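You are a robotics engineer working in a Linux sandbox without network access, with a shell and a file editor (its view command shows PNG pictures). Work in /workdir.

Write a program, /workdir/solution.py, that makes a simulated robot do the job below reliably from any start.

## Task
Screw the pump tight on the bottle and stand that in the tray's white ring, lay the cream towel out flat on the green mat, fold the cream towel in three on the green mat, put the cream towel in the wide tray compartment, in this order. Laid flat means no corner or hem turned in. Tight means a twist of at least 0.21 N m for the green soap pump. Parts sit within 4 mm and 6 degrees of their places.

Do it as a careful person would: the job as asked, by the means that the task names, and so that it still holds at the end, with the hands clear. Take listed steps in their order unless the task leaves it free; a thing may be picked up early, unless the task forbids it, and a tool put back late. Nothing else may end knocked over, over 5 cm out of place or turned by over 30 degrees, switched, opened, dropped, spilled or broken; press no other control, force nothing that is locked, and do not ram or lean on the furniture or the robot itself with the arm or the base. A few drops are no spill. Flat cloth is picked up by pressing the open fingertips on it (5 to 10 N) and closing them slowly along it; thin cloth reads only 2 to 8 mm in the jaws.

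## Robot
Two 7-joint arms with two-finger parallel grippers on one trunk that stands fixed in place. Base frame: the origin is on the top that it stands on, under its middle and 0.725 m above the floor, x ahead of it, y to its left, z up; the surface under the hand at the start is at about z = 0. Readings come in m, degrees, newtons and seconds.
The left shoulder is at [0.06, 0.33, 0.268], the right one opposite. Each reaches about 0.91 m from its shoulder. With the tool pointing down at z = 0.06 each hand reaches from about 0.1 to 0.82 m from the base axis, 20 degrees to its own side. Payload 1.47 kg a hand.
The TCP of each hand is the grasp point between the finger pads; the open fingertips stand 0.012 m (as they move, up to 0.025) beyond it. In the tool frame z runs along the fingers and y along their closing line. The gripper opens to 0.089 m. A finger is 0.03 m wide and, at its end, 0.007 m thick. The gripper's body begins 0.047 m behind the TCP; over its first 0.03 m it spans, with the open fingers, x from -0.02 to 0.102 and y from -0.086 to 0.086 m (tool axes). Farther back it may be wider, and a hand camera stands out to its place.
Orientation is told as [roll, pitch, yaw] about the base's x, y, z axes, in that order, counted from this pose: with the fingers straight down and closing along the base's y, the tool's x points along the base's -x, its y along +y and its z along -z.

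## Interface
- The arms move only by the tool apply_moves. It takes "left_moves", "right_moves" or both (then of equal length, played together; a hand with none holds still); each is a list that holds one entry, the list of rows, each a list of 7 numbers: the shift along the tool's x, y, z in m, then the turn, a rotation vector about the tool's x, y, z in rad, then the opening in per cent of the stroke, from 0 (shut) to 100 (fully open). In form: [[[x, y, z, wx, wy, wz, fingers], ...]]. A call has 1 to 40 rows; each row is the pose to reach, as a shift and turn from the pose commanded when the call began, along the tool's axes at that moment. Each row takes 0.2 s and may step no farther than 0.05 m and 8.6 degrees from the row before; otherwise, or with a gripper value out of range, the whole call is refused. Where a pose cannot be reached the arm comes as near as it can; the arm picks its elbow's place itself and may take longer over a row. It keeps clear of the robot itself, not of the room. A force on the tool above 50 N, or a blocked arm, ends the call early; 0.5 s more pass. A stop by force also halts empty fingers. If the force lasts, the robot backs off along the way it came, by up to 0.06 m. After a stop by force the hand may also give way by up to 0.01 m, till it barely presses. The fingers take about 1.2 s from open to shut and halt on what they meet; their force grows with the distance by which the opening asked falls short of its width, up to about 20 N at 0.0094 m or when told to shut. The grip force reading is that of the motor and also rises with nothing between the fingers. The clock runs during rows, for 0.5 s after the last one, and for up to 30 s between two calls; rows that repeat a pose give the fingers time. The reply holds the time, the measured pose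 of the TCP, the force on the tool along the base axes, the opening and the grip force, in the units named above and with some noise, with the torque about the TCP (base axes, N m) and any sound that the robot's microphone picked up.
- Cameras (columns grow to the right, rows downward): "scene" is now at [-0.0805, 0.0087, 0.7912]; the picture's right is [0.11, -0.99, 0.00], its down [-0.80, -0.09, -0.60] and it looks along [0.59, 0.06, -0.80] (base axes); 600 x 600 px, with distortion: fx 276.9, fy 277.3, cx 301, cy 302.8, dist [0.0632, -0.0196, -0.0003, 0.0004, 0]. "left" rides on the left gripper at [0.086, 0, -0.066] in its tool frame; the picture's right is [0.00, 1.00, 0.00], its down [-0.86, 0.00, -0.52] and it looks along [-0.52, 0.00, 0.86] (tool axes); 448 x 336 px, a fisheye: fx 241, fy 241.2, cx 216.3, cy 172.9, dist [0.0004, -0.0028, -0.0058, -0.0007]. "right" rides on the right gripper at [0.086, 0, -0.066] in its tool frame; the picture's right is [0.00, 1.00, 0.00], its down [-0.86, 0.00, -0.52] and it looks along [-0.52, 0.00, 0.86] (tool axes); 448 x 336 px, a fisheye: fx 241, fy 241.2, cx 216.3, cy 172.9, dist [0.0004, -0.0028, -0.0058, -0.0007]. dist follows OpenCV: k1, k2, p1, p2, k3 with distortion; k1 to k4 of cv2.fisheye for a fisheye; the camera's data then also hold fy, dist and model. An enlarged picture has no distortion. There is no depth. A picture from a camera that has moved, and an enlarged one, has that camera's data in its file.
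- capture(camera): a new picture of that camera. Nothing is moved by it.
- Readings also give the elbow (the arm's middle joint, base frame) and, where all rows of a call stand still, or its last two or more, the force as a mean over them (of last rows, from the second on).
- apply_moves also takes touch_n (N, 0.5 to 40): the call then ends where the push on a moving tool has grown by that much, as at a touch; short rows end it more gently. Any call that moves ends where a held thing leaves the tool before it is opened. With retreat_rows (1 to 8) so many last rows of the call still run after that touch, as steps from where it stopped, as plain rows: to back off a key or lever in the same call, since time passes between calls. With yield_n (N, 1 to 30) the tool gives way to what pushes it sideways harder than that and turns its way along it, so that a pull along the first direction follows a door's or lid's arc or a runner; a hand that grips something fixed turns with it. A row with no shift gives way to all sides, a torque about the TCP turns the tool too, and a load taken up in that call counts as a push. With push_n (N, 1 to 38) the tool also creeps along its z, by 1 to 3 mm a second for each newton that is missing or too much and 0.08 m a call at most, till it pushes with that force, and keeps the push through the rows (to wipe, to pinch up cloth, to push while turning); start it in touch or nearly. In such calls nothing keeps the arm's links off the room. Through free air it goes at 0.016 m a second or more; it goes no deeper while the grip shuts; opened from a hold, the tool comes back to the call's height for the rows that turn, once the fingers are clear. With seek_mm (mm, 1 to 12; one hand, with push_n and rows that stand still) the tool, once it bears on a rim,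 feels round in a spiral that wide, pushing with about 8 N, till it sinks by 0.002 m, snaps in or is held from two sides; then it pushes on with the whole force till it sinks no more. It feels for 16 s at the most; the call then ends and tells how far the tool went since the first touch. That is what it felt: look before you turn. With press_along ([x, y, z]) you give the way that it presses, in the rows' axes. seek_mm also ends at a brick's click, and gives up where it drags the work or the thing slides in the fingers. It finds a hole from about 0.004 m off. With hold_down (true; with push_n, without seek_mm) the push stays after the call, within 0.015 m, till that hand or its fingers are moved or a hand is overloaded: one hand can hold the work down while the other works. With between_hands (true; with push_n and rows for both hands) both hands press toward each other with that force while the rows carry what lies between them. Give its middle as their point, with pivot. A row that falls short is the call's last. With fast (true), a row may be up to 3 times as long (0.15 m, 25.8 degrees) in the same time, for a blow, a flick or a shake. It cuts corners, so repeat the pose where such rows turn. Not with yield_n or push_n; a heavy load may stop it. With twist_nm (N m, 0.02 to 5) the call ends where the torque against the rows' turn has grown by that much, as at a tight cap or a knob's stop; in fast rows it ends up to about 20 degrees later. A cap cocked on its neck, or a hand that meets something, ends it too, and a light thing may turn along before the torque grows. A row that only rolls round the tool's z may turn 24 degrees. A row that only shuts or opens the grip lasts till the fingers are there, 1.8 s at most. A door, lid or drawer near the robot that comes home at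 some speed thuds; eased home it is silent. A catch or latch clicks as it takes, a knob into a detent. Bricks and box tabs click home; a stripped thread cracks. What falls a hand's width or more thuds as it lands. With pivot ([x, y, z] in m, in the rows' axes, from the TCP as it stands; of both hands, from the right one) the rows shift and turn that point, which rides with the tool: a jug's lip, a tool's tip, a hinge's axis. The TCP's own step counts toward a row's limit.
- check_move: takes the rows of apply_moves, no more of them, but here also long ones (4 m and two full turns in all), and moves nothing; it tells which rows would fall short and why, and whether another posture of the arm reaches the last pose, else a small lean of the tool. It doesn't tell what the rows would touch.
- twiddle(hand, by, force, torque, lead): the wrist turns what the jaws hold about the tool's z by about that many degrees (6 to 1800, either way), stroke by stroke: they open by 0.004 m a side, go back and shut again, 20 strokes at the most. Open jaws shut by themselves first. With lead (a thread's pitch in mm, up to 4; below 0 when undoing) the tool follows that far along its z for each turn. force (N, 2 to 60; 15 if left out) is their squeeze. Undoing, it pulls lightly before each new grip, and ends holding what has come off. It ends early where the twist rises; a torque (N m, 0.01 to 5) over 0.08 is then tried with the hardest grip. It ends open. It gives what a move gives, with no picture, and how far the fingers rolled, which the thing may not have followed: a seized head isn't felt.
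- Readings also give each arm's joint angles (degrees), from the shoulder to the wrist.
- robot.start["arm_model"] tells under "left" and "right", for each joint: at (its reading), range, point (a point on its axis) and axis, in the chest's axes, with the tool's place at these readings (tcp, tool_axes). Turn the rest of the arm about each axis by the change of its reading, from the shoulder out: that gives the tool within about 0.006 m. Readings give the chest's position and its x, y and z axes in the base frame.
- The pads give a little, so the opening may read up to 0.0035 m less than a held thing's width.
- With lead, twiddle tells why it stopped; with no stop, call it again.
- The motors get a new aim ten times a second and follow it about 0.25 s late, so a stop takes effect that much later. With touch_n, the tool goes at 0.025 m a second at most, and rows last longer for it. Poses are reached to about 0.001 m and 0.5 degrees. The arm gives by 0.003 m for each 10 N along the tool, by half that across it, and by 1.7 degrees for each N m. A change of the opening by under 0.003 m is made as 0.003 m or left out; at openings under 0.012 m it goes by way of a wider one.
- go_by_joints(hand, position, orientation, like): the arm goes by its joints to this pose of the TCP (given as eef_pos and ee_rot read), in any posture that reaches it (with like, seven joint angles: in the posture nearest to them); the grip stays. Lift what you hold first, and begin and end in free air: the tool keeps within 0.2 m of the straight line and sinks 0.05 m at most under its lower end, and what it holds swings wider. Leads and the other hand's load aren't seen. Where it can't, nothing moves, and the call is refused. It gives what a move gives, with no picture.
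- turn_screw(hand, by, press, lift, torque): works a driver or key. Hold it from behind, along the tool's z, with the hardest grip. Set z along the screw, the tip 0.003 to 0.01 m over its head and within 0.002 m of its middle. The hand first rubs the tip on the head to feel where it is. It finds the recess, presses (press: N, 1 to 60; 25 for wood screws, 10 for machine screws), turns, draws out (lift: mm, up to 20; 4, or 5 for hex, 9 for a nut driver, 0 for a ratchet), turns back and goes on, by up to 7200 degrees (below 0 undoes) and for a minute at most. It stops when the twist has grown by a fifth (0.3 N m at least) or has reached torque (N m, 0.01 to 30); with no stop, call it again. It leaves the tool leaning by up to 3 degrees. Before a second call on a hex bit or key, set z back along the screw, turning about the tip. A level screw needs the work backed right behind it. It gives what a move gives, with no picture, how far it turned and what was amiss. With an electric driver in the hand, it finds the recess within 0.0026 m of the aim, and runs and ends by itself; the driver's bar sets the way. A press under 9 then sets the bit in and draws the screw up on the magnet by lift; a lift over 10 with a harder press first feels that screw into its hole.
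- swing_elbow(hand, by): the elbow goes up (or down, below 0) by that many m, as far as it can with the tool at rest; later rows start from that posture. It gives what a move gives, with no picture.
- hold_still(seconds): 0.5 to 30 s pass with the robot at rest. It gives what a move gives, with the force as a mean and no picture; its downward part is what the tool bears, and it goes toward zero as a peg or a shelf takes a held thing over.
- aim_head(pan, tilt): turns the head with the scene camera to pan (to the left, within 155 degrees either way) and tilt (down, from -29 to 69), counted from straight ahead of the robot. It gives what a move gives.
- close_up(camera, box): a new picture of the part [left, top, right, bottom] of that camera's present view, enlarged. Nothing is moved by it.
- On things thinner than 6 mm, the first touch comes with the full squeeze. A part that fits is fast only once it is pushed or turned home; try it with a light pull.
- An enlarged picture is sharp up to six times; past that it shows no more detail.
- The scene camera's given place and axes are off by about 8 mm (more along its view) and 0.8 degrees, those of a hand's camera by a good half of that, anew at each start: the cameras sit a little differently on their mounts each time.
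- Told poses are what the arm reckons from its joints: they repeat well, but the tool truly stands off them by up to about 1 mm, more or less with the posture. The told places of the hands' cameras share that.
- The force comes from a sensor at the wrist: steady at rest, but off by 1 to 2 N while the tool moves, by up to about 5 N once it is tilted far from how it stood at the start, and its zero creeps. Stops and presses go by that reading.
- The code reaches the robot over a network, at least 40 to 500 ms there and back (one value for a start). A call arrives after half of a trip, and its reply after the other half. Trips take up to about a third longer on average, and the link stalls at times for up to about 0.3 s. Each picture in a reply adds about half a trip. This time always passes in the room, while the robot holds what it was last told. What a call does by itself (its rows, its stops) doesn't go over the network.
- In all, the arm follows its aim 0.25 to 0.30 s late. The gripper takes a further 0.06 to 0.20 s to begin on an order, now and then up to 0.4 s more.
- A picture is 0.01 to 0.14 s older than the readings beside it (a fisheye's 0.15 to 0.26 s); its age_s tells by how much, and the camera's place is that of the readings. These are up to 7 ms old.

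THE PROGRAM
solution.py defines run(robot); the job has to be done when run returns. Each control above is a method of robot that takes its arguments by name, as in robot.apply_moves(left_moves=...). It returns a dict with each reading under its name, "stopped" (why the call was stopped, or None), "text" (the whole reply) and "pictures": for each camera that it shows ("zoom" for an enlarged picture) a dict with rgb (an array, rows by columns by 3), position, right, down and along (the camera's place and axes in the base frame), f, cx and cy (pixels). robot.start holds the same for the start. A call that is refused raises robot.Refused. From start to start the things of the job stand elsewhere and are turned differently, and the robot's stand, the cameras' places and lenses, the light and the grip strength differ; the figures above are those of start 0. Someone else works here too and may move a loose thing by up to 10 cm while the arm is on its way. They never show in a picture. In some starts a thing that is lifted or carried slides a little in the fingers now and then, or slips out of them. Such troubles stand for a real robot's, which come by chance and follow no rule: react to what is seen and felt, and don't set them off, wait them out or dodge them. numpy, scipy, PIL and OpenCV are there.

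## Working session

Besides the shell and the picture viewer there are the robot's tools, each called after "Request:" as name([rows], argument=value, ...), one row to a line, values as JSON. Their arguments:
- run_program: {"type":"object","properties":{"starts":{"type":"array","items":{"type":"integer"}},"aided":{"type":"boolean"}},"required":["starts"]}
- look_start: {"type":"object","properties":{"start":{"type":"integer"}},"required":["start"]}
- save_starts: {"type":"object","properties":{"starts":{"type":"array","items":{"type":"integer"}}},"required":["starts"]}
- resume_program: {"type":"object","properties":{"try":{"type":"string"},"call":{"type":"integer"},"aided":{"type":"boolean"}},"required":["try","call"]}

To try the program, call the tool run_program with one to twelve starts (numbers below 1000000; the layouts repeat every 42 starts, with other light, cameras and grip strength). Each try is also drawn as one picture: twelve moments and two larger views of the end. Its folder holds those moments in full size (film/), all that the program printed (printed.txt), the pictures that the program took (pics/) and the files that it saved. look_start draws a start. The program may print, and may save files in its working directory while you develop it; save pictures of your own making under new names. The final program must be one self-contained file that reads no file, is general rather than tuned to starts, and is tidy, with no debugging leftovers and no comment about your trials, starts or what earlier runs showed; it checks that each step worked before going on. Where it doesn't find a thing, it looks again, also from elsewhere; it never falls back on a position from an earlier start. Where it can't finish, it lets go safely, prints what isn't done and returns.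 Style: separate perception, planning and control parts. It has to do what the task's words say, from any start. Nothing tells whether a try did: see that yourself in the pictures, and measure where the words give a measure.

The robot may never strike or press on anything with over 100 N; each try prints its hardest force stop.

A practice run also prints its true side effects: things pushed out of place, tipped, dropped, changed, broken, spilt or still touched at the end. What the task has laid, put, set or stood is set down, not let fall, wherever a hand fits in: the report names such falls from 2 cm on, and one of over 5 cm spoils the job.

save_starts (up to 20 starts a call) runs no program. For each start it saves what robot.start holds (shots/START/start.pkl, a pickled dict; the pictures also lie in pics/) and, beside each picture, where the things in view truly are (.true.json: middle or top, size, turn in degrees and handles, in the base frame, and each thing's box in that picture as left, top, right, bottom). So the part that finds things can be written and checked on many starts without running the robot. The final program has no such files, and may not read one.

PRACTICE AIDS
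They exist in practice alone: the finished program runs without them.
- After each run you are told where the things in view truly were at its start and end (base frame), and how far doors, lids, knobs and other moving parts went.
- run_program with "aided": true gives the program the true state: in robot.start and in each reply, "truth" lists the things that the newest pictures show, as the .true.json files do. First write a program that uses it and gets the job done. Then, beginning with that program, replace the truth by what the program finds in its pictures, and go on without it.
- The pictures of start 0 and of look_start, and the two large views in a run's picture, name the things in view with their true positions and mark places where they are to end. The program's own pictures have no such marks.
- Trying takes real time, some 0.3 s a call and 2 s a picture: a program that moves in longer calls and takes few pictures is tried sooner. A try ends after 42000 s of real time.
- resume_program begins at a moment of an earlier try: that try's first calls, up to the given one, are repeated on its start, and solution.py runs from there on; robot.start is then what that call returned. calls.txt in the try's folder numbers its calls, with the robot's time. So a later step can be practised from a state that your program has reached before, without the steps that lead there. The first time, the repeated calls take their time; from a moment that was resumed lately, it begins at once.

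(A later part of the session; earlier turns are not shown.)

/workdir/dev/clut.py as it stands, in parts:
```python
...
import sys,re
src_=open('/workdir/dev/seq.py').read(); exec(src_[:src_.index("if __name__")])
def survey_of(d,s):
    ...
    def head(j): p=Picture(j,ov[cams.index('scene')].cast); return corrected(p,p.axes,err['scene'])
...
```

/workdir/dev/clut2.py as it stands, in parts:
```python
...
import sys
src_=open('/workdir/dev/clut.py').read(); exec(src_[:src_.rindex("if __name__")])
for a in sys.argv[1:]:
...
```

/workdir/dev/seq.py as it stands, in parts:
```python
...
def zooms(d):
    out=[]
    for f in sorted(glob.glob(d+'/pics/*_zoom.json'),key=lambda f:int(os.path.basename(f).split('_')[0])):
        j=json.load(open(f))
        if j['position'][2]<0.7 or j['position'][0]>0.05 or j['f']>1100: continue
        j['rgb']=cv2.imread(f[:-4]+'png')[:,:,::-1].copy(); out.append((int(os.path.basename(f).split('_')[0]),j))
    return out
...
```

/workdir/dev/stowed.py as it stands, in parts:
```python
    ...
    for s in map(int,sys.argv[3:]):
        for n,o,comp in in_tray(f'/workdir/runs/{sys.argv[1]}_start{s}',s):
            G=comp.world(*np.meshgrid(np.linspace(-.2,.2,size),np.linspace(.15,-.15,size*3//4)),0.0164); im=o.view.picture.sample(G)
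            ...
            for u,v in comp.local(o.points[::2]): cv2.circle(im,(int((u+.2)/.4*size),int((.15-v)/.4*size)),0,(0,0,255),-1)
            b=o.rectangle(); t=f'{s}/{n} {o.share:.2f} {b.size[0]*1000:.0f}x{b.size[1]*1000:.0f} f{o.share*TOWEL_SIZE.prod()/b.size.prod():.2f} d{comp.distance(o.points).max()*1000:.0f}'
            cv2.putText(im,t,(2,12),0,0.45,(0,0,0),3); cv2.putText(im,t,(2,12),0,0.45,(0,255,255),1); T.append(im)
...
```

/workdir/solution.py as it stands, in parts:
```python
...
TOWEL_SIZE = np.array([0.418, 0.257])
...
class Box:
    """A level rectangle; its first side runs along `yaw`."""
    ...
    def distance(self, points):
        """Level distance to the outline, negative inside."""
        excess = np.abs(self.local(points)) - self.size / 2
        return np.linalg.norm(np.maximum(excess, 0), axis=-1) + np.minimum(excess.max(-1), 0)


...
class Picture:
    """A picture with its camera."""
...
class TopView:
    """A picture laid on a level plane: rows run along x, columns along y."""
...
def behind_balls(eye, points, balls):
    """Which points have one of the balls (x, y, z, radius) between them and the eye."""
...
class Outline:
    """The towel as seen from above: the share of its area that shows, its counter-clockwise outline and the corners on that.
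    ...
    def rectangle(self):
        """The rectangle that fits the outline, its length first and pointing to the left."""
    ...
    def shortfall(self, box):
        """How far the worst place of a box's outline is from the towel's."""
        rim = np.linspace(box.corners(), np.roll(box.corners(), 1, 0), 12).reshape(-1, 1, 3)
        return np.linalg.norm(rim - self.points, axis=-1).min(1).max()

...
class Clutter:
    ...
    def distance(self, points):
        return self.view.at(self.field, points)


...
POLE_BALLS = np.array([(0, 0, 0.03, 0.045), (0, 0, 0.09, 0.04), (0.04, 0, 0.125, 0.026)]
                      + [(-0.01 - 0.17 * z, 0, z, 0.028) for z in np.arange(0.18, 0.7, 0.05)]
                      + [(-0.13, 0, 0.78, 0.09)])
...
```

Request:
run_program(starts=[340,344,346,348,350,351,356,359,360,365,369,376])

```text
start 340: the program ran to its end; ended at 644 s after 292 calls; force stops 0; side effects: none; picture: runs/029_start340/film.png
truly, at the start (base frame, m): washstand tray middle [0.458, -0.25, 0.01], turned -72.0 degrees; ribbed bottle middle [0.532, -0.252, 0.051], turned -72.0 degrees; green soap pump middle [0.41, -0.29, 0.02], turned -155.0 degrees; cream towel middle [0.303, 0.183, 0.018], its own corners [[0.221, 0.103, 0.005], [0.326, 0.105, 0.006], [0.456, 0.119, 0.003], [0.226, 0.152, 0.056]], 31% lying open; green mat top [0.385, 0.12, 0.0], turned -90.0 degrees; wide tray compartment top [0.469, -0.284, 0.005], turned -72.0 degrees; green soap pump head middle [0.431, -0.351, 0.018], slid to -0.0 (shut 0.0, open 0.009); blank module middle [0.285, 0.392, 0.016], turned -87.0 degrees; blue barred rocker middle [0.375, 0.433, 0.021], turned -90.0 degrees; red switch module middle [0.285, 0.448, 0.018], turned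 -92.0 degrees
truly, at the end (base frame, m): washstand tray middle [0.458, -0.25, 0.01], turned -72.0 degrees; ribbed bottle middle [0.363, -0.184, 0.051], turned 84.0 degrees; green soap pump middle [0.363, -0.184, 0.059], turned -140.0 degrees; cream towel middle [0.462, -0.287, 0.016], its own corners [[0.364, -0.367, 0.033], [0.604, -0.289, 0.013], [0.561, -0.18, 0.036], [0.325, -0.261, 0.029]], 35% lying open; green mat top [0.385, 0.12, 0.0], turned -90.0 degrees; wide tray compartment top [0.469, -0.284, 0.005], turned -72.0 degrees
truly, parts that move: green soap pump head slides from 0 (shut) to 9 (open) mm: -0 at the start, -0 to -0 on the way, -0 at the end

start 344: the program ran to its end; ended at 588 s after 257 calls; force stops 0; side effects: none; picture: runs/029_start344/film.png
truly, at the start (base frame, m): washstand tray middle [0.453, -0.31, 0.01], turned 88.0 degrees; ribbed bottle middle [0.384, -0.282, 0.051], turned 88.0 degrees; green soap pump middle [0.512, -0.289, 0.02], turned 5.0 degrees; cream towel middle [0.363, 0.094, 0.019], its own corners [[0.247, 0.072, 0.007], [0.335, 0.012, 0.007], [0.457, -0.042, 0.006], [0.277, 0.103, 0.054]], 32% lying open; green mat top [0.385, 0.02, 0.0], turned -90.0 degrees; wide tray compartment top [0.454, -0.275, 0.005], turned 88.0 degrees; green soap pump head middle [0.512, -0.224, 0.018], slid to -0.0 (shut 0.0, open 0.009); blank module middle [0.285, 0.292, 0.016], turned -87.0 degrees; blue barred rocker middle [0.375, 0.333, 0.021], turned -90.0 degrees; red switch module middle [0.285, 0.348, 0.018], turned -92.0 degrees; red barred rocker middle [0.375, 0.385, 0.021], turned -90.0 degrees; rocker board middle [0.375, 0.385, 0.011], turned -90.0 degrees
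truly, at the end (base frame, m): washstand tray middle [0.453, -0.309, 0.01], turned 88.0 degrees; ribbed bottle middle [0.519, -0.404, 0.051], turned 72.0 degrees; green soap pump middle [0.519, -0.404, 0.059], turned -141.0 degrees; cream towel middle [0.449, -0.274, 0.016], its own corners [[0.325, -0.33, 0.026], [0.578, -0.331, 0.015], [0.58, -0.206, 0.034], [0.323, -0.209, 0.032]], 34% lying open; green mat top [0.385, 0.02, 0.0], turned -90.0 degrees; wide tray compartment top [0.454, -0.274, 0.005], turned 88.0 degrees
truly, parts that move: green soap pump head slides from 0 (shut) to 9 (open) mm: -0 at the start, -0 to -0 on the way, -0 at the end
trying the towel again: the left arm finds no way

start 346: the program ran to its end; ended at 657 s after 309 calls; force stops 0; side effects: none; picture: runs/029_start346/film.png
truly, at the start (base frame, m): washstand tray middle [0.518, 0.063, 0.01], turned -100.0 degrees; ribbed bottle middle [0.583, 0.026, 0.051], turned -100.0 degrees; green soap pump middle [0.457, 0.051, 0.02], turned 176.0 degrees; cream towel middle [0.179, -0.08, 0.019], its own corners [[0.226, -0.186, 0.006], [0.26, -0.093, 0.006], [0.294, 0.035, 0.005], [0.185, -0.165, 0.058]], 31% lying open; green mat top [0.18, -0.015, 0.0], turned 0.0 degrees; wide tray compartment top [0.512, 0.028, 0.005], turned -100.0 degrees; green soap pump head middle [0.447, -0.013, 0.018], slid to -0.0 (shut 0.0, open 0.009)
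truly, at the end (base frame, m): washstand tray middle [0.554, 0.057, 0.01], turned -89.0 degrees; ribbed bottle middle [0.482, 0.148, 0.051], turned -158.0 degrees; green soap pump middle [0.482, 0.148, 0.059], turned 90.0 degrees; cream towel middle [0.548, 0.019, 0.015], its own corners [[0.43, -0.045, 0.024], [0.682, -0.025, 0.013], [0.682, 0.082, 0.022], [0.426, 0.079, 0.031]], 35% lying open; green mat top [0.18, -0.015, 0.0], turned 0.0 degrees; wide tray compartment top [0.554, 0.022, 0.005], turned -89.0 degrees
truly, parts that move: green soap pump head slides from 0 (shut) to 9 (open) mm: -0 at the start, -0 to -0 on the way, -0 at the end

start 348: the program ran to its end; ended at 728 s after 328 calls; force stops 0; side effects: none; picture: runs/029_start348/film.png
truly, at the start (base frame, m): washstand tray middle [0.294, -0.342, 0.01], turned -169.0 degrees; ribbed bottle middle [0.283, -0.415, 0.051], turned -169.0 degrees; green soap pump middle [0.261, -0.289, 0.02], turned 107.0 degrees; cream towel middle [0.369, 0.046, 0.019], its own corners [[0.257, 0.046, 0.005], [0.332, -0.028, 0.005], [0.445, -0.096, 0.006], [0.288, 0.073, 0.059]], 30% lying open; green mat top [0.335, -0.03, 0.0], turned -90.0 degrees; wide tray compartment top [0.26, -0.348, 0.005], turned -169.0 degrees; blue barred rocker middle [0.325, 0.283, 0.021], turned -90.0 degrees; blank module middle [0.235, 0.242, 0.016], turned -87.0 degrees
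truly, at the end (base frame, m): washstand tray middle [0.294, -0.342, 0.01], turned -169.0 degrees; ribbed bottle middle [0.373, -0.256, 0.051], turned 121.0 degrees; green soap pump middle [0.373, -0.256, 0.059], turned -100.0 degrees; cream towel middle [0.268, -0.346, 0.017], its own corners [[0.353, -0.456, 0.026], [0.286, -0.214, 0.024], [0.168, -0.24, 0.028], [0.24, -0.487, 0.028]], 34% lying open; green mat top [0.335, -0.03, 0.0], turned -90.0 degrees; wide tray compartment top [0.26, -0.348, 0.005], turned -169.0 degrees
truly, parts that move: green soap pump head slides from 0 (shut) to 9 (open) mm: -0 at the start, -0 to -0 on the way, -0 at the end
trying the pump again: the right arm finds no way

start 350: the program ran to its end; ended at 577 s after 249 calls; force stops 0; side effects: none; picture: runs/029_start350/film.png
truly, at the start (base frame, m): washstand tray middle [0.465, -0.316, 0.01], turned 134.0 degrees; ribbed bottle middle [0.397, -0.347, 0.051], turned 134.0 degrees; green soap pump middle [0.491, -0.26, 0.02], turned 51.0 degrees; cream towel middle [0.361, 0.114, 0.019], its own corners [[0.258, 0.058, 0.007], [0.358, 0.027, 0.007], [0.483, 0.002, 0.006], [0.277, 0.106, 0.055]], 32% lying open; green mat top [0.385, 0.02, 0.0], turned -90.0 degrees; wide tray compartment top [0.441, -0.291, 0.005], turned 134.0 degrees; green soap pump head middle [0.445, -0.215, 0.018], slid to -0.0 (shut 0.0, open 0.009); blank module middle [0.285, 0.292, 0.016], turned -87.0 degrees; blue barred rocker middle [0.375, 0.333, 0.021], turned -90.0 degrees; red switch module middle [0.285, 0.348, 0.018], turned -92.0 degrees
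truly, at the end (base frame, m): washstand tray middle [0.465, -0.316, 0.01], turned 134.0 degrees; ribbed bottle middle [0.58, -0.336, 0.051], turned 152.0 degrees; green soap pump middle [0.58, -0.336, 0.059], turned -120.0 degrees; cream towel middle [0.447, -0.295, 0.017], its own corners [[0.573, -0.252, 0.036], [0.38, -0.413, 0.017], [0.313, -0.32, 0.029], [0.501, -0.171, 0.036]], 32% lying open; green mat top [0.385, 0.02, 0.0], turned -90.0 degrees; wide tray compartment top [0.441, -0.291, 0.005], turned 134.0 degrees
truly, parts that move: green soap pump head slides from 0 (shut) to 9 (open) mm: -0 at the start, -0 to -0 on the way, -0 at the end

start 351: the program ran to its end; ended at 854 s after 376 calls; force stops 0; side effects: none; picture: runs/029_start351/film.png
truly, at the start (base frame, m): washstand tray middle [0.544, -0.13, 0.01], turned 126.0 degrees; ribbed bottle middle [0.472, -0.15, 0.051], turned 126.0 degrees; green soap pump middle [0.578, -0.077, 0.02], turned 42.0 degrees; cream towel middle [0.126, -0.105, 0.018], its own corners [[0.184, -0.206, 0.006], [0.217, -0.114, 0.023], [0.229, 0.026, 0.004], [0.139, -0.189, 0.059]], 32% lying open; green mat top [0.18, -0.015, 0.0], turned 0.0 degrees; wide tray compartment top [0.523, -0.101, 0.005], turned 126.0 degrees; green soap pump head middle [0.539, -0.026, 0.018], slid to -0.0 (shut 0.0, open 0.009)
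truly, at the end (base frame, m): washstand tray middle [0.581, -0.126, 0.01], turned 104.0 degrees; ribbed bottle middle [0.674, -0.199, 0.051], turned 68.0 degrees; green soap pump middle [0.674, -0.199, 0.059], turned 160.0 degrees; cream towel middle [0.58, -0.095, 0.019], its own corners [[0.692, -0.01, 0.03], [0.448, -0.064, 0.041], [0.475, -0.168, 0.02], [0.72, -0.118, 0.014]], 33% lying open; green mat top [0.18, -0.015, 0.0], turned 0.0 degrees; wide tray compartment top [0.573, -0.092, 0.005], turned 104.0 degrees
truly, parts that move: green soap pump head slides from 0 (shut) to 9 (open) mm: -0 at the start, -0 to -0 on the way, -0 at the end

start 356: the program ran to its end; ended at 611 s after 272 calls; force stops 0; side effects: none; picture: runs/029_start356/film.png
truly, at the start (base frame, m): washstand tray middle [0.384, -0.351, 0.01], turned -25.0 degrees; ribbed bottle middle [0.436, -0.299, 0.051], turned -25.0 degrees; green soap pump middle [0.38, -0.414, 0.02], turned -108.0 degrees; cream towel middle [0.341, 0.112, 0.018], its own corners [[0.229, 0.085, 0.006], [0.362, 0.022, 0.003], [0.417, -0.032, 0.005], [0.249, 0.128, 0.058]], 32% lying open; green mat top [0.385, 0.02, 0.0], turned -90.0 degrees; wide tray compartment top [0.416, -0.366, 0.005], turned -25.0 degrees; green soap pump head middle [0.439, -0.44, 0.018], slid to -0.0 (shut 0.0, open 0.009); blue barred rocker middle [0.375, 0.333, 0.021], turned -90.0 degrees; blank module middle [0.285, 0.292, 0.016], turned -87.0 degrees
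truly, at the end (base frame, m): washstand tray middle [0.384, -0.351, 0.01], turned -25.0 degrees; ribbed bottle middle [0.27, -0.375, 0.051], turned -42.0 degrees; green soap pump middle [0.27, -0.375, 0.059], turned -157.0 degrees; cream towel middle [0.423, -0.365, 0.016], its own corners [[0.43, -0.505, 0.02], [0.521, -0.269, 0.023], [0.404, -0.222, 0.033], [0.321, -0.464, 0.029]], 34% lying open; green mat top [0.385, 0.02, 0.0], turned -90.0 degrees; wide tray compartment top [0.416, -0.366, 0.005], turned -25.0 degrees
truly, parts that move: green soap pump head slides from 0 (shut) to 9 (open) mm: -0 at the start, -0 to -0 on the way, -0 at the end

start 359: the program ran to its end; ended at 1000 s after 476 calls; force stops 0; side effects: none; picture: runs/029_start359/film.png
truly, at the start (base frame, m): washstand tray middle [0.525, -0.12, 0.01], turned -176.0 degrees; ribbed bottle middle [0.505, -0.192, 0.051], turned -176.0 degrees; green soap pump middle [0.499, -0.064, 0.02], turned 101.0 degrees; cream towel middle [0.123, -0.104, 0.018], its own corners [[0.166, -0.213, 0.007], [0.223, -0.08, 0.003], [0.251, -0.003, 0.005], [0.112, -0.193, 0.061]], 33% lying open; green mat top [0.18, -0.015, 0.0], turned 0.0 degrees; wide tray compartment top [0.491, -0.123, 0.005], turned -176.0 degrees; green soap pump head middle [0.435, -0.07, 0.018], slid to -0.0 (shut 0.0, open 0.009)
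truly, at the end (base frame, m): washstand tray middle [0.527, -0.12, 0.01], turned -177.0 degrees; ribbed bottle middle [0.616, -0.045, 0.051], turned 96.0 degrees; green soap pump middle [0.616, -0.045, 0.059], turned 121.0 degrees; cream towel middle [0.487, -0.123, 0.017], its own corners [[0.426, -0.247, 0.033], [0.415, 0.003, 0.035], [0.537, 0.001, 0.019], [0.527, -0.233, 0.026]], 33% lying open; green mat top [0.18, -0.015, 0.0], turned 0.0 degrees; wide tray compartment top [0.492, -0.122, 0.005], turned -177.0 degrees
truly, parts that move: green soap pump head slides from 0 (shut) to 9 (open) mm: -0 at the start, -0 to -0 on the way, -0 at the end

start 360: the program ran to its end; ended at 966 s after 496 calls; force stops 0; side effects: none; picture: runs/029_start360/film.png
truly, at the start (base frame, m): washstand tray middle [0.458, -0.226, 0.01], turned -2.0 degrees; ribbed bottle middle [0.486, -0.157, 0.051], turned -2.0 degrees; green soap pump middle [0.479, -0.285, 0.02], turned -85.0 degrees; cream towel middle [0.189, -0.012, 0.019], its own corners [[0.262, -0.106, 0.007], [0.277, -0.004, 0.013], [0.276, 0.13, 0.006], [0.216, -0.093, 0.06]], 32% lying open; green mat top [0.18, -0.015, 0.0], turned 0.0 degrees; wide tray compartment top [0.493, -0.228, 0.005], turned -2.0 degrees; green soap pump head middle [0.543, -0.286, 0.018], slid to -0.0 (shut 0.0, open 0.009)
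truly, at the end (base frame, m): washstand tray middle [0.489, -0.23, 0.01], turned -2.0 degrees; ribbed bottle middle [0.393, -0.295, 0.051], turned -180.0 degrees; green soap pump middle [0.393, -0.295, 0.059], turned -101.0 degrees; cream towel middle [0.515, -0.225, 0.016], its own corners [[0.432, -0.116, 0.025], [0.451, -0.358, 0.01], [0.561, -0.352, 0.014], [0.568, -0.097, 0.019]], 37% lying open; green mat top [0.18, -0.015, 0.0], turned 0.0 degrees; wide tray compartment top [0.524, -0.232, 0.005], turned -2.0 degrees
truly, parts that move: green soap pump head slides from 0 (shut) to 9 (open) mm: -0 at the start, -0 to -0 on the way, -0 at the end
trying the pump again: the pump does not go into the bottle

start 365: the program ran to its end; ended at 574 s after 253 calls; force stops 0; side effects: none; picture: runs/029_start365/film.png
truly, at the start (base frame, m): washstand tray middle [0.382, -0.501, 0.01], turned 178.0 degrees; ribbed bottle middle [0.354, -0.57, 0.051], turned 178.0 degrees; green soap pump middle [0.361, -0.442, 0.02], turned 94.0 degrees; cream towel middle [0.431, -0.162, 0.019], its own corners [[0.325, -0.198, 0.007], [0.415, -0.258, 0.023], [0.544, -0.283, 0.005], [0.348, -0.164, 0.059]], 32% lying open; green mat top [0.385, -0.18, 0.0], turned -90.0 degrees; wide tray compartment top [0.347, -0.499, 0.005], turned 178.0 degrees; blue barred rocker middle [0.375, 0.133, 0.021], turned -90.0 degrees; blank module middle [0.285, 0.092, 0.016], turned -87.0 degrees; red switch module middle [0.285, 0.148, 0.018], turned -92.0 degrees; red barred rocker middle [0.375, 0.185, 0.021], turned -90.0 degrees; rocker board middle [0.375, 0.185, 0.011], turned -90.0 degrees; yellow switch module middle [0.287, 0.204, 0.018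], turned -86.0 degrees; yellow barred rocker middle [0.375, 0.237, 0.021], turned -90.0 degrees; socket guard middle [0.21, 0.17, 0.011], turned -105.0 degrees; blue switch module middle [0.286, 0.26, 0.018], turned -93.0 degrees; green soap pump head middle [0.297, -0.44, 0.018], slid to -0.0 (shut 0.0, open 0.009)
truly, at the end (base frame, m): washstand tray middle [0.382, -0.501, 0.01], turned 178.0 degrees; ribbed bottle middle [0.478, -0.436, 0.051], turned 115.0 degrees; green soap pump middle [0.478, -0.436, 0.059], turned -42.0 degrees; cream towel middle [0.334, -0.504, 0.016], its own corners [[0.256, -0.388, 0.038], [0.286, -0.636, 0.032], [0.401, -0.625, 0.021], [0.374, -0.371, 0.018]], 34% lying open; green mat top [0.385, -0.18, 0.0], turned -90.0 degrees; wide tray compartment top [0.347, -0.499, 0.005], turned 178.0 degrees
truly, parts that move: green soap pump head slides from 0 (shut) to 9 (open) mm: -0 at the start, -0 to -0 on the way, -0 at the end

start 369: the program ran to its end; ended at 613 s after 275 calls; force stops 0; side effects: none; picture: runs/029_start369/film.png
truly, at the start (base frame, m): washstand tray middle [0.571, -0.196, 0.01], turned -133.0 degrees; ribbed bottle middle [0.605, -0.262, 0.051], turned -133.0 degrees; green soap pump middle [0.513, -0.174, 0.02], turned 144.0 degrees; cream towel middle [0.389, 0.154, 0.018], its own corners [[0.28, 0.113, 0.006], [0.374, 0.061, 0.019], [0.494, 0.028, 0.006], [0.3, 0.16, 0.058]], 32% lying open; green mat top [0.385, 0.12, 0.0], turned -90.0 degrees; wide tray compartment top [0.547, -0.222, 0.005], turned -133.0 degrees; blank module middle [0.285, 0.392, 0.016], turned -87.0 degrees; blue barred rocker middle [0.375, 0.433, 0.021], turned -90.0 degrees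; red switch module middle [0.285, 0.448, 0.018], turned -92.0 degrees; red barred rocker middle [0.375, 0.485, 0.021], turned -90.0 degrees
truly, at the end (base frame, m): washstand tray middle [0.571, -0.196, 0.01], turned -133.0 degrees; ribbed bottle middle [0.583, -0.08, 0.051], turned 45.0 degrees; green soap pump middle [0.583, -0.08, 0.059], turned -99.0 degrees; cream towel middle [0.546, -0.228, 0.016], its own corners [[0.405, -0.212, 0.03], [0.609, -0.359, 0.026], [0.68, -0.263, 0.019], [0.481, -0.11, 0.019]], 36% lying open; green mat top [0.385, 0.12, 0.0], turned -90.0 degrees; wide tray compartment top [0.547, -0.222, 0.005], turned -133.0 degrees
truly, parts that move: green soap pump head slides from 0 (shut) to 9 (open) mm: -0 at the start, -0 to -0 on the way, -0 at the end

start 376: the program ran to its end; ended at 735 s after 343 calls; force stops 0; side effects: none; picture: runs/029_start376/film.png
truly, at the start (base frame, m): washstand tray middle [0.557, -0.143, 0.01], turned -99.0 degrees; ribbed bottle middle [0.622, -0.178, 0.051], turned -99.0 degrees; green soap pump middle [0.496, -0.157, 0.02], turned 178.0 degrees; cream towel middle [0.438, 0.138, 0.019], its own corners [[0.33, 0.091, 0.007], [0.422, 0.058, 0.006], [0.555, 0.022, 0.004], [0.352, 0.137, 0.058]], 32% lying open; green mat top [0.385, 0.12, 0.0], turned -90.0 degrees; wide tray compartment top [0.551, -0.178, 0.005], turned -99.0 degrees; green soap pump head middle [0.488, -0.221, 0.018], slid to -0.0 (shut 0.0, open 0.009); blank module middle [0.285, 0.392, 0.016], turned -87.0 degrees; blue barred rocker middle [0.375, 0.433, 0.021], turned -90.0 degrees; red switch module middle [0.285, 0.448, 0.018], turned -92.0 degrees
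truly, at the end (base frame, m): washstand tray middle [0.557, -0.143, 0.01], turned -99.0 degrees; ribbed bottle middle [0.503, -0.04, 0.051], turned 70.0 degrees; green soap pump middle [0.503, -0.04, 0.059], turned -99.0 degrees; cream towel middle [0.558, -0.175, 0.016], its own corners [[0.452, -0.091, 0.022], [0.698, -0.15, 0.012], [0.669, -0.268, 0.034], [0.423, -0.207, 0.036]], 34% lying open; green mat top [0.385, 0.12, 0.0], turned -90.0 degrees; wide tray compartment top [0.551, -0.178, 0.005], turned -99.0 degrees
truly, parts that move: green soap pump head slides from 0 (shut) to 9 (open) mm: -0 at the start, -0 to -0 on the way, -0 at the end
```

```bash
cd /workdir; cmp solution.py runs/029_start340/solution.py && echo same; cat > dev/stages.py <<'E'
# stages.py run out starts...: for each try the last flat view, both folds and the last look at the tray
import sys
src_=open('/workdir/dev/clut.py').read(); exec(src_[:src_.rindex("if __name__")])
def centre_of(j):
    p=Picture(j); ray=p.axes@[(j['rgb'].shape[1]/2-j['cx'])/j['f'],(j['rgb'].shape[0]/2-j['cy'])/j['f'],1]; return p.position-ray*p.position[2]/ray[2]
def crop(p,c,half,size,h,text):
    v=TopView(p,c,half,2*half/size,h); im=np.clip(v.colours*215/np.percentile(v.colours,96),0,255).astype(np.uint8)[::-1,::-1,::-1].copy(); im=cv2.resize(im,(size,size))
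    cv2.putText(im,text,(2,13),0,0.45,(0,0,0),3); cv2.putText(im,text,(2,13),0,0.45,(0,255,255),1); return im
rows=[]; size=370
for s in map(int,sys.argv[3:]):
    d=f'/workdir/runs/{sys.argv[1]}_start{s}'; room,ov,head,cams=survey_of(d,s); Z=zooms(d); L=[]
    for n,j in Z:
        if np.linalg.norm(centre_of(j)-room.mat.centre)>0.2: continue
        p=head(j); o=Outline(p,room.mat.centre,0.004,lambda P:behind_balls(p.position,P,(POLE_BALLS+[0,0,0,0.012])[:-2]),lambda P:room.mat.distance(P)<0.02)
        L.append((n,o))
    groups=[]
    for n,o in L:
        if groups and o.share>0.1 and (o.mask^groups[-1][1].mask).sum()*o.view.cell**2<0.008: continue
        groups.append((n,o))
    k=max(i for i,(n,o) in enumerate(groups) if o.share>0.93); T=[]
    for i,(n,o) in enumerate(groups[k:k+3]):
        b=o.rectangle(); t=f'{s}/{n} {o.share:.2f} {b.size[0]*1000:.0f}x{b.size[1]*1000:.0f}'
        if not i: t+=f' s{1000*o.shortfall(Box(b.centre,b.yaw,TOWEL_SIZE)):.0f} off{room.mat.distance(o.points).max()*1000:.0f}'; c=b.centre
        T.append(crop(o.view.picture,c,0.25,size,0.004,t))
    T+=[np.zeros((size,size,3),np.uint8)]*(3-len(T))
    n,j=Z[-1]; T.append(crop(head(j),centre_of(j),0.22,size,0.016,f'{s}/{n} last'))
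    print(s,'shares',' '.join(f'{o.share:.2f}' for n,o in groups),flush=True)
    rows.append(np.hstack(T))
cv2.imwrite(sys.argv[2],np.vstack(rows))
E
export OMP_NUM_THREADS=1; (python3 dev/stages.py 029 /tmp/s1.png 340 344 346; python3 dev/stages.py 029 /tmp/s2.png 348 350 351) & (python3 dev/stages.py 029 /tmp/s3.png 356 359 360; python3 dev/stages.py 029 /tmp/s4.png 365 369 376); wait
```

```text
same
356 shares 0.33 0.41 0.61 0.69 0.66 0.99 0.69 0.35
340 shares 0.32 0.40 0.55 0.47 0.81 0.96 0.96 1.00 0.70 0.50 0.36 0.05
344 shares 0.33 0.39 0.53 0.90 0.99 0.71 0.70 0.36 0.15
359 shares 0.32 0.34 0.44 0.42 0.53 0.44 0.84 0.69 0.88 0.30 0.39 0.49 0.57 0.45 0.64 0.48 1.00 0.70 0.36 0.23
346 shares 0.32 0.46 0.54 0.94 1.00 0.69 0.36
360 shares 0.32 0.36 0.43 0.25 0.87 0.92 0.60 0.99 0.69 0.34
348 shares 0.31 0.41 0.53 0.94 1.00 0.69 0.36
365 shares 0.33 0.47 0.52 0.45 0.83 1.00 0.69 0.36
350 shares 0.32 0.42 0.53 0.65 0.98 0.65 0.34
369 shares 0.33 0.50 0.53 0.88 0.97 1.00 0.69 0.35
351 shares 0.32 0.36 0.58 0.48 0.85 0.45 0.53 0.44 0.90 0.48 0.54 0.45 0.92 0.99 0.69 0.37
376 shares 0.33 0.47 0.51 0.84 0.98 0.27 0.99 1.00 1.00 0.31 0.98 0.68 0.36
```

```bash
cd /workdir; sed -n 1,424p src/50_pump.py
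```

```text
# ---------------------------------------------------------------- the job: the pump and the bottle

SEATED_TWIST = 0.19
TIGHT_TWIST = 0.30
LEAST_TWIST = 0.24


class Dispenser:
    """Puts the pump into the bottle, screws it tight and stands the bottle in the ring."""

    def __init__(self, rig, eyes):
        self.rig, self.eyes, self.planner, self.room = rig, eyes, rig.planner, rig.planner.room
        self.joined = self.tight = self.confirmed = self.placed = False
        self.foot = self.ring = self.last_seen = self.held = self.offered = None
        self.repeats = 0

    def run(self):
        self.placed, self.last_seen, self.rig.tolerance, regrips = False, self.room.tray.centre, 0.0, 0
        self.room.things.clear()
        for again in range(10):
            regrips = regrips + 1 if self.holder() and regrips < 3 else 0
            try:
                if regrips:
                    self.clear_collar(OTHER[self.holder()])
                else:
                    if again:
                        self.put_back()
                    self.assemble()
                self.finish()
                self.placed = True
                return
            except Mishap as mishap:
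                print("trying the pump again:", mishap)
        with contextlib.suppress(Mishap):
            self.put_back()
        raise Failure("the pump could not be screwed on and stood in the ring")

    def keep(self):
        """Looks whether the bottle still stands in the ring, and stands it there again if not."""
        self.rig.rest_both()
        if self.repeats < 2 and not self.eyes.pump_at_ring():
            self.eyes.follow_tray()
            if not self.eyes.pump_at_ring():
                self.repeats += 1
                self.run()

    def undone(self):
        return ["screwing the pump tight"] * (not self.tight) + ["standing the bottle in the ring"] * (not self.placed)

    def holder(self):
        """The hand that has the bottle by its body, if there is one."""
        return next((hand for hand in HANDS if self.rig.holds(hand) and self.rig.gap(hand) > 0.04), None)

    def put_back(self):
        """Frees the hands: the bottle is stood where it stood; the pump alone, or a bottle held by its body, is laid down."""
        rig = self.rig
        for hand in sorted(HANDS, key=rig.gap, reverse=True):
            if rig.holds(hand) and rig.holds(OTHER[hand]):
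                self.withdraw(hand)
            elif not rig.holds(hand):
                rig.set_down(hand)
        for hand in filter(rig.holds, HANDS):
            rig.rest(OTHER[hand])
            if self.joined:
                self.room.things.clear()
            if hand == self.holder():
                scripts = bottle_down_scripts(self.eyes.free_spots(0.075))
            elif self.joined:
                scripts = stand_scripts(self.held, rig.pose(hand)[1], self.foot)
            else:
                scripts = lay_down_scripts(self.held, self.eyes.free_spots(0.075))
            plan = rig.begin(hand, self.planner.one(hand, scripts, rig.joints()))
            rig.move(hand, plan.poses[1], step=0.02)
            self.last_seen = plan.poses[1][0]
            rig.set_down(hand)
        self.room.things.clear()

    def withdraw(self, hand):
        """Opens the fingers and draws them back from the bottle."""
        self.rig.set_fingers([hand], 70, 100)
        position, axes = self.rig.pose(hand)
        self.rig.move(hand, (position - axes[:, 2] * 0.1, axes), step=0.03)

    def clear_collar(self, hand):
        """Takes a hand away from the bottle that the other one holds."""
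        if np.linalg.norm(self.rig.pose(hand)[0] - self.offered.collar) < 0.08:
            self.withdraw(hand)
        self.room.things["bottle"] = bottle_balls(self.offered.collar - UP * COLLAR_ON_THREAD, True)
        self.rig.rest(hand)

    def assemble(self):
        """Finds the parts and puts them together; ends with the bottle in the hand that is to hold it."""
        self.find_ring()
        pump = self.eyes.search("pump", self.spots(self.last_seen), lambda h, spot: self.eyes.pump_near(h, spot, self.joined))
        self.joined |= pump.upright
        if not self.joined:
            self.find_bottle()
        hand = self.pick(pump)
        if not self.joined:
            self.insert(hand)
        self.hand_over(hand)

    def finish(self):
        """With the bottle in one hand, the other one tightens the pump and stands the bottle in the ring."""
        if not self.holder():
            raise Mishap("the bottle has slipped")
        hand = OTHER[self.holder()]
        self.take_from_above(hand)
        if self.tight:
            self.rig.set_fingers([hand], 45, 0)
        else:
            self.tighten(hand)
            self.tight = True
        self.stand_in_ring(hand)

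    def spots(self, first):
        tray = self.room.tray
        return [at_height(first, 0.0), *tray.world([0, 0, 0.12, -0.12], [0.15, -0.15, 0, 0]), self.room.mat.centre]

    def find_ring(self):
        spots = self.spots(self.room.tray.centre)
        self.ring = self.eyes.search("ring", spots, lambda hand, spot: self.eyes.ring_near(hand, spot, 0.16))
        self.room.tray = oriented_tray(self.room.tray, self.ring)

    def find_bottle(self):
        self.foot = self.eyes.search("bottle", self.spots(self.room.tray.centre), self.eyes.bottle_near)
        self.room.things["bottle"] = bottle_balls(self.foot)
        for hand in filter(self.rig.holds, HANDS):
            self.rig.rest(OTHER[hand])

    def pick_plans(self, hand, pump, ways):
        """Plans for taking the pump, and their worth with the insertion that is to follow."""
        now = {hand: self.rig.joints()[hand], OTHER[hand]: REST_POSTURE}
        plans = self.planner.one(hand, [pick_script(pump, *way[:2]) for way in ways], now, [way[2] for way in ways])
        if not plans:
            return -np.inf, plans
        held = Held(plans[0].poses[2], pump)
        scripts = insertion_scripts(held, self.room.floor(pump.collar) if self.joined else self.foot)[0]
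        onward = [self.planner.one(hand, scripts[::2], now, ignore=["bottle"]),
                  self.planner.one(hand, [[(self.ring + UP * 0.15, tool(yaw, lean))] for yaw in range(0, 360, 60)
                                          for lean in (0, 22)], now, ignore=["bottle"])]
        return plans[0].merit + sum(found[0].merit if found else -10 for found in onward), plans

    def pick(self, pump):
        """Takes the pump by its collar, from the side; gives the hand that holds it."""
        rig, eyes, ways = self.rig, self.eyes, pick_ways(pump)
        self.last_seen = pump.collar
        options = {hand: self.pick_plans(hand, pump, ways) for hand in HANDS}
        hand = max(HANDS, key=lambda h: options[h][0])
        rig.rest(OTHER[hand])
        rig.set_fingers([hand], 70)
        plan = rig.begin(hand, options[hand][1])
        views = []
        for pose in plan.poses[:2]:
            rig.carry(hand, pose, step=0.025, rest=1)
            views.append(eyes.pump_view(hand, pump))
            seen = fit_pump(views, pump, UPRIGHT_SPREAD if pump.upright else ASKEW_SPREAD if self.joined else LYING_SPREAD)
            if seen.match < 0.65:
                raise Mishap("the pump is no longer where it was seen")
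            pump = seen
        script = pick_script(pump, *ways[plan.index][:2])
        rig.carry(hand, script[1], grip=60)
        rig.move(hand, script[2], step=0.008, touch_n=6)
        rig.set_fingers([hand], 0)
        self.held = Held(rig.pose(hand), pump)
        self.held.collar[1] = 0.0
        if not 0.024 < rig.gap(hand) < 0.034:
            rig.set_fingers([hand], 70)
            raise Mishap("the fingers missed the collar")
        rig.carry(hand, script[3], step=0.025)
        if self.joined:
            rig.begin(hand, self.planner.one(hand, [[self.held.upright(at_height(pump.collar, 0.22), tool(yaw, -70))]
                                                    for yaw in range(0, 360, 20)], rig.joints()))
        return hand

    def check_hold(self, hand):
        """Looks how the pump sits in the fingers; False if it has slid since it was last seen."""
        pose = self.rig.pose(hand)
        seen = known = self.held.pump(pose)
        view, closing = self.eyes.pump_view(hand, known), pose[1][:, 1]
        frame = known.frame(closing)
        for _ in range(2):
            seen = fit_pump([view], seen, IN_HAND_SPREAD, closing)
        if seen.match < 0.55 or not 0.024 < self.rig.gap(hand) < 0.031:
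            raise Mishap("the pump has slipped")
        slide = frame.T @ (seen.collar - known.collar)
        tilt = np.degrees(np.arctan2(seen.stem @ frame[:, 1], seen.stem @ known.stem))
        firm = abs(tilt) < 2.5 and abs(slide[1]) < 0.002 and abs(slide[2]) < 0.005
        share, roll = 0.5 if firm else 1.0, turn(known.stem, bearing(known.axes.T @ seen.nozzle))
        collar = known.collar + frame[:, 1:] @ slide[1:] * share
        self.held = Held(pose, Pump(collar, turn(closing, -tilt * share) @ roll @ known.axes))
        return firm

    def press(self, hand, axes, point, clearance=0.003, force=6.0):
        """Lifts the collar clear, brings it over a point and lowers it until it bears; gives where it is then."""
        rig = self.rig
        position, now = rig.pose(hand)
        rise = max(point[2] + clearance - self.held.pump((position, now)).collar[2], 0.003)
        above = self.held.upright(point, axes)
        rig.move(hand, (position + UP * rise, now), (at_height(above[0], position[2] + rise), above[1]),
                 self.held.upright(point - UP * 0.016, axes), step=0.004, touch_n=force)
        if rig.lost_hold():
            raise Mishap("the pump has slipped")
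        return self.held.pump(rig.pose(hand)).collar

    def aim_at_neck(self, hand):
        """Holds the pump over the neck, and makes sure that both are as they were seen; gives the plan."""
        rig = self.rig
        for _ in range(3):
            scripts, costs = insertion_scripts(self.held, self.foot)
            plan = rig.begin(hand, self.planner.one(hand, scripts, rig.joints(), costs, ignore=["bottle"]))
            rig.carry(hand, plan.poses[1], step=0.02, rest=2)
            if not self.check_hold(hand):
                scripts = [[rig.pose(hand)] + script[1:] for script in insertion_scripts(self.held, self.foot)[0]]
                if not self.planner.one(hand, [scripts[plan.index]], rig.joints(), from_here=True, ignore=["bottle"]):
                    continue
                rig.carry(hand, scripts[plan.index][1], step=0.02, rest=2)
                self.check_hold(hand)
            foot, before = self.eyes.neck_near(hand, self.foot, BOTTLE_CIRCLES, 0.2), self.foot
            if self.confirmed or (foot is not None and np.linalg.norm(foot - before) < 0.005):
                self.confirmed = False
                return plan
            rig.carry(hand, plan.poses[0])
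            self.find_bottle()
            self.confirmed = np.linalg.norm(self.foot - before) < 0.005
        raise Mishap("the bottle's neck is not to be seen under the pump")

    def seat(self, hand, axes):
        """With the tube in the neck, presses the collar down round about until it sinks onto the thread."""
        rim, misses = self.foot + UP * COLLAR_ON_RIM, []
        half_way = (COLLAR_ON_THREAD - COLLAR_ON_RIM) / 2
        for probe in range(1, 19):
            offset = self.press(hand, axes, rim + next_probe(misses, 0.0016)) - rim
            if offset[2] < half_way + 0.001 or probe % 6 == 0:
                self.rig.settle(hand)
                if not self.check_hold(hand):
                    misses = []
                    offset = self.press(hand, axes, self.held.pump(self.rig.pose(hand)).collar) - rim
                height = self.held.pump(self.rig.pose(hand)).collar[2] - rim[2]
                if height < half_way:
                    return height > -0.013
            misses.append((offset, 0.001 if offset[2] < 0.005 else 0.003))
        return False

    def insert(self, hand):
        """Lowers the pump into the neck, presses its collar on the thread and starts it."""
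        rig = self.rig
        for again in (True, True, False):
            plan = self.aim_at_neck(hand)
            axes = plan.poses[2][1]
            rig.carry(hand, self.held.upright(self.foot + UP * COLLAR_IN_SIGHT, axes), step=0.01)
            if (rig.move(hand, self.held.upright(self.foot + UP * (COLLAR_ON_RIM + 0.015), axes), step=0.005, touch_n=3.5)
                    and self.seat(hand, axes)):
                self.joined = True
                del self.room.things["bottle"]
                pump = self.held.pump(rig.pose(hand))
                rig.carry(hand, self.held.upright(pump.collar - UP * 0.0005, plan.poses[4][1]), step_angle=4)
                return
            position, now = rig.pose(hand)
            rig.carry(hand, (at_height(position, plan.poses[0][0][2]), now), step=0.015)
            if again:
                self.find_bottle()
        raise Mishap("the pump does not go into the bottle")

    def hand_over(self, hand):
        """Lifts the bottle by the collar and gives its body to the other hand."""
        rig, holder = self.rig, OTHER[hand]
        plans = plan_handover(self.planner, hand, self.held, rig.pose(hand), rig.joints())
        if plans is None:
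            raise Mishap("the hands can't meet at the bottle")
        mine, theirs = plans[0].poses, plans[1].poses
        self.last_seen = mine[2][0]
        rig.carry(hand, *mine[1:3], step=0.02, step_angle=6)
        rig.set_fingers([holder], 100)
        rig.begin(holder, [plans[1]])
        self.check_hold(hand)
        rig.carry(hand, self.held.upright(theirs[1][0] + theirs[1][1][:, 2] * 0.004 + UP * BODY_BELOW_COLLAR, mine[2][1]))
        rig.carry(holder, theirs[1], step=0.02)
        rig.set_fingers([holder], 70, 62, 0)
        if holder != self.holder():
            self.joined = False
            self.room.things["bottle"] = bottle_balls(self.foot)
            rig.move(holder, theirs[0], grip=100)
            raise Mishap("the bottle did not come along")
        pump, (middle, axes) = self.held.pump(rig.pose(hand)), rig.pose(holder)
        self.offered = Pump(pump.collar + axes[:, 1] * ((middle - pump.collar) @ axes[:, 1]), turn(UP, bearing(pump.nozzle)))
        rig.set_fingers([hand], 50, 100)
        rig.move(hand, mine[3], step=0.025)

    @staticmethod
    def upright_pump(views, collar):
        guesses = [Pump(collar, turn(UP, yaw)) for yaw in range(0, 360, 15)]
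        return fit_pump(views, max(guesses, key=lambda pump: sum(view.match(pump)[0] for view in views)), UPRIGHT_SPREAD)

    def take_from_above(self, hand):
        """Brings the open fingers down round the collar, so that the wrist has half a turn before it."""
        rig = self.rig
        for _ in range(3):
            pump, views = self.offered, []
            self.room.things["bottle"] = bottle_balls(pump.collar - UP * COLLAR_ON_THREAD, True)
            plan = rig.begin(hand, self.planner.one(hand, screw_scripts(pump), rig.joints(), ignore=["bottle"]))
            del self.room.things["bottle"]
            grip, axes = plan.poses[1]
            for height in (0.1, 0.035):
                rig.carry(hand, (grip + UP * height, axes), step=0.025, rest=1)
                views.append(self.eyes.pump_view(hand, pump))
            seen = self.upright_pump(views, pump.collar)
            if seen.match < 0.55:
                raise Mishap("the bottle has slipped")
            self.offered = Pump(seen.collar, turn(UP, bearing(seen.nozzle)))
            script = max(screw_scripts(self.offered), key=lambda poses: poses[1][1][:, 0] @ axes[:, 0])
            off = abs(bearing(axes.T @ script[1][1][:, 0]))
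            if off < 10 or (off < 30 and self.planner.one(hand, [[rig.pose(hand)] + script[1:]], rig.joints(), from_here=True)):
                rig.carry(hand, script[1], step=0.015)
                self.held = Held(rig.pose(hand), self.offered)
                return
            rig.carry(hand, plan.poses[0], step=0.025)
        raise Mishap("the nozzle is not where it was seen")

    def roll(self, hand, angle, step, pitch=THREAD_PITCH, **options):
        """Rolls the tool clockwise along the thread; gives the angle that it went."""
        rig, before = self.rig, self.rig.pose(hand)[1]
        count = int(np.ceil(abs(angle) / step))
        angles = angle * np.arange(1, count + 1) / count
        rig.send({hand: [[0, 0, float(pitch * a / 360), 0, 0, float(np.radians(a)), rig.grip[hand]] for a in angles]}, **options)
        went = bearing((before.T @ rig.pose(hand)[1])[:, 0])
        return angle / 2 + wrap(went - angle / 2)

    def twist(self, hand):
        """The twist between the hands, as both wrists feel it."""
        self.rig.wait(0.6)
        if self.rig.gap(hand) < 0.025 or self.rig.gap(OTHER[hand]) < 0.04:
            raise Mishap("the bottle has slipped")
        return (self.rig.torque(hand)[2] - self.rig.torque(OTHER[hand])[2]) / 2

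    def tighten(self, hand):
        """Screws the collar down by half turns, and in small steps from where it seats; ends holding it."""
        rig, seated = self.rig, []
        for _ in range(7):
            rig.wait(0.8)
            slack = (rig.torque(hand)[2] - rig.torque(OTHER[hand])[2]) / 2
            rig.set_fingers([hand], 45, 0)
            went = 0.0
            while went < 175:
                if not seated:
                    went += max(self.roll(hand, 180 - went, 8, twist_nm=0.15), 0.5)
                    if not rig.stopped():
                        break
                went += self.roll(hand, 4, 2)
                twist = self.twist(hand) - slack
                if seated or twist > SEATED_TWIST:
                    seated.append(twist)
                if sum(t > TIGHT_TWIST for t in seated) > 1 or (len(seated) > 7 and max(seated) > LEAST_TWIST):
                    return
                if len(seated) > 10:
                    raise Mishap("the fingers slip on the collar")
            rig.set_fingers([hand], 100)
            self.roll(hand, -180, 22, pitch=0.0)
            self.held.axes = turn([0, 0, 1], 180) @ self.held.axes
        raise Mishap("the collar does not seat")

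    def stand_in_ring(self, hand):
        """Takes the bottle from the holding hand and lowers it into the ring."""
        rig, holder = self.rig, OTHER[hand]
        self.held.collar[:2] = 0.0
        pose = rig.pose(hand)
        pump = self.held.pump(pose)
        grip = ring_grip(self.planner, hand, pose, pump, self.ring, rig.joints())
        if not np.allclose(grip[1], pose[1]):
            rig.set_fingers([hand], 55)
            rig.carry(hand, grip, step_angle=5)
            rig.set_fingers([hand], 0)
            self.held = Held(rig.pose(hand), pump)
            self.held.collar[1] = 0.0
        self.withdraw(holder)
        self.room.things["bottle"] = bottle_balls(pump.collar - UP * COLLAR_SEATED, True)
        rig.rest(holder)
        del self.room.things["bottle"]
        for _ in range(3):
            scripts = ring_scripts(self.held, self.ring)
            costs = [abs(wrap(bearing(script[0][1][:, 0]) - bearing(rig.pose(hand)[1][:, 0]))) / 200
                     + nozzle_cost(self.held.pump(script[2]), self.room.mat) for script in scripts]
            plans = self.planner.one(hand, [[rig.pose(hand)] + script for script in scripts], rig.joints(), costs, from_here=True)
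            plan = plans[0] if plans else rig.begin(hand, self.planner.one(hand, scripts, rig.joints(), costs))
            look, above = scripts[plan.index][:2]
            self.last_seen = self.ring
            rig.carry(hand, look, step=0.025, rest=2)
            ring = self.eyes.ring_near(hand, self.ring, 0.02)
            if ring is None:
                self.find_ring()
                continue
            self.ring = ring
            rig.carry(hand, self.held.upright(ring + UP * 0.12, above[1]), step=0.02)
            if self.feel_into_ring(hand, above[1]):
                return self.leave_in_ring(hand)
            rig.carry(hand, above, step=0.02)
        raise Mishap("the bottle does not go into the ring")

    def feel_into_ring(self, hand, axes):
        """Feels for the height of the ring's rim, then presses round about until the bottle sinks in."""
        expected, misses = self.ring + UP * (COLLAR_SEATED + 0.01), []
        rim = at_height(expected, self.press(hand, axes, expected + self.room.tray.across * 0.012, 0.008, 3.0)[2])
        for _ in range(12 if -0.014 < rim[2] - expected[2] < 0.008 else 0):
            offset = self.press(hand, axes, rim + next_probe(misses, 0.004)) - rim
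            if offset[2] < -0.006:
                return True
            misses.append((offset, 0.0025))
        return False

    def leave_in_ring(self, hand):
        """Lets go, and looks whether the bottle stands upright in the ring."""
        rig, views = self.rig, []
        pump = Pump(self.ring + UP * COLLAR_SEATED, np.eye(3))
        rig.set_fingers([hand], 45, 100)
        for rise in (0.035, 0.04):
            rig.carry(hand, (rig.pose(hand)[0] + UP * rise, rig.pose(hand)[1]), step=0.025, rest=1)
            views.append(self.eyes.pump_view(hand, pump))
        seen = self.upright_pump(views, pump.collar)
        if seen.match < 0.6 or np.linalg.norm((seen.collar - pump.collar)[:2]) > 0.007:
            raise Mishap("the bottle does not stand in the ring")
        self.room.nozzle = bearing(seen.nozzle) - self.room.tray.yaw
        self.room.set_tray(self.room.tray)
```

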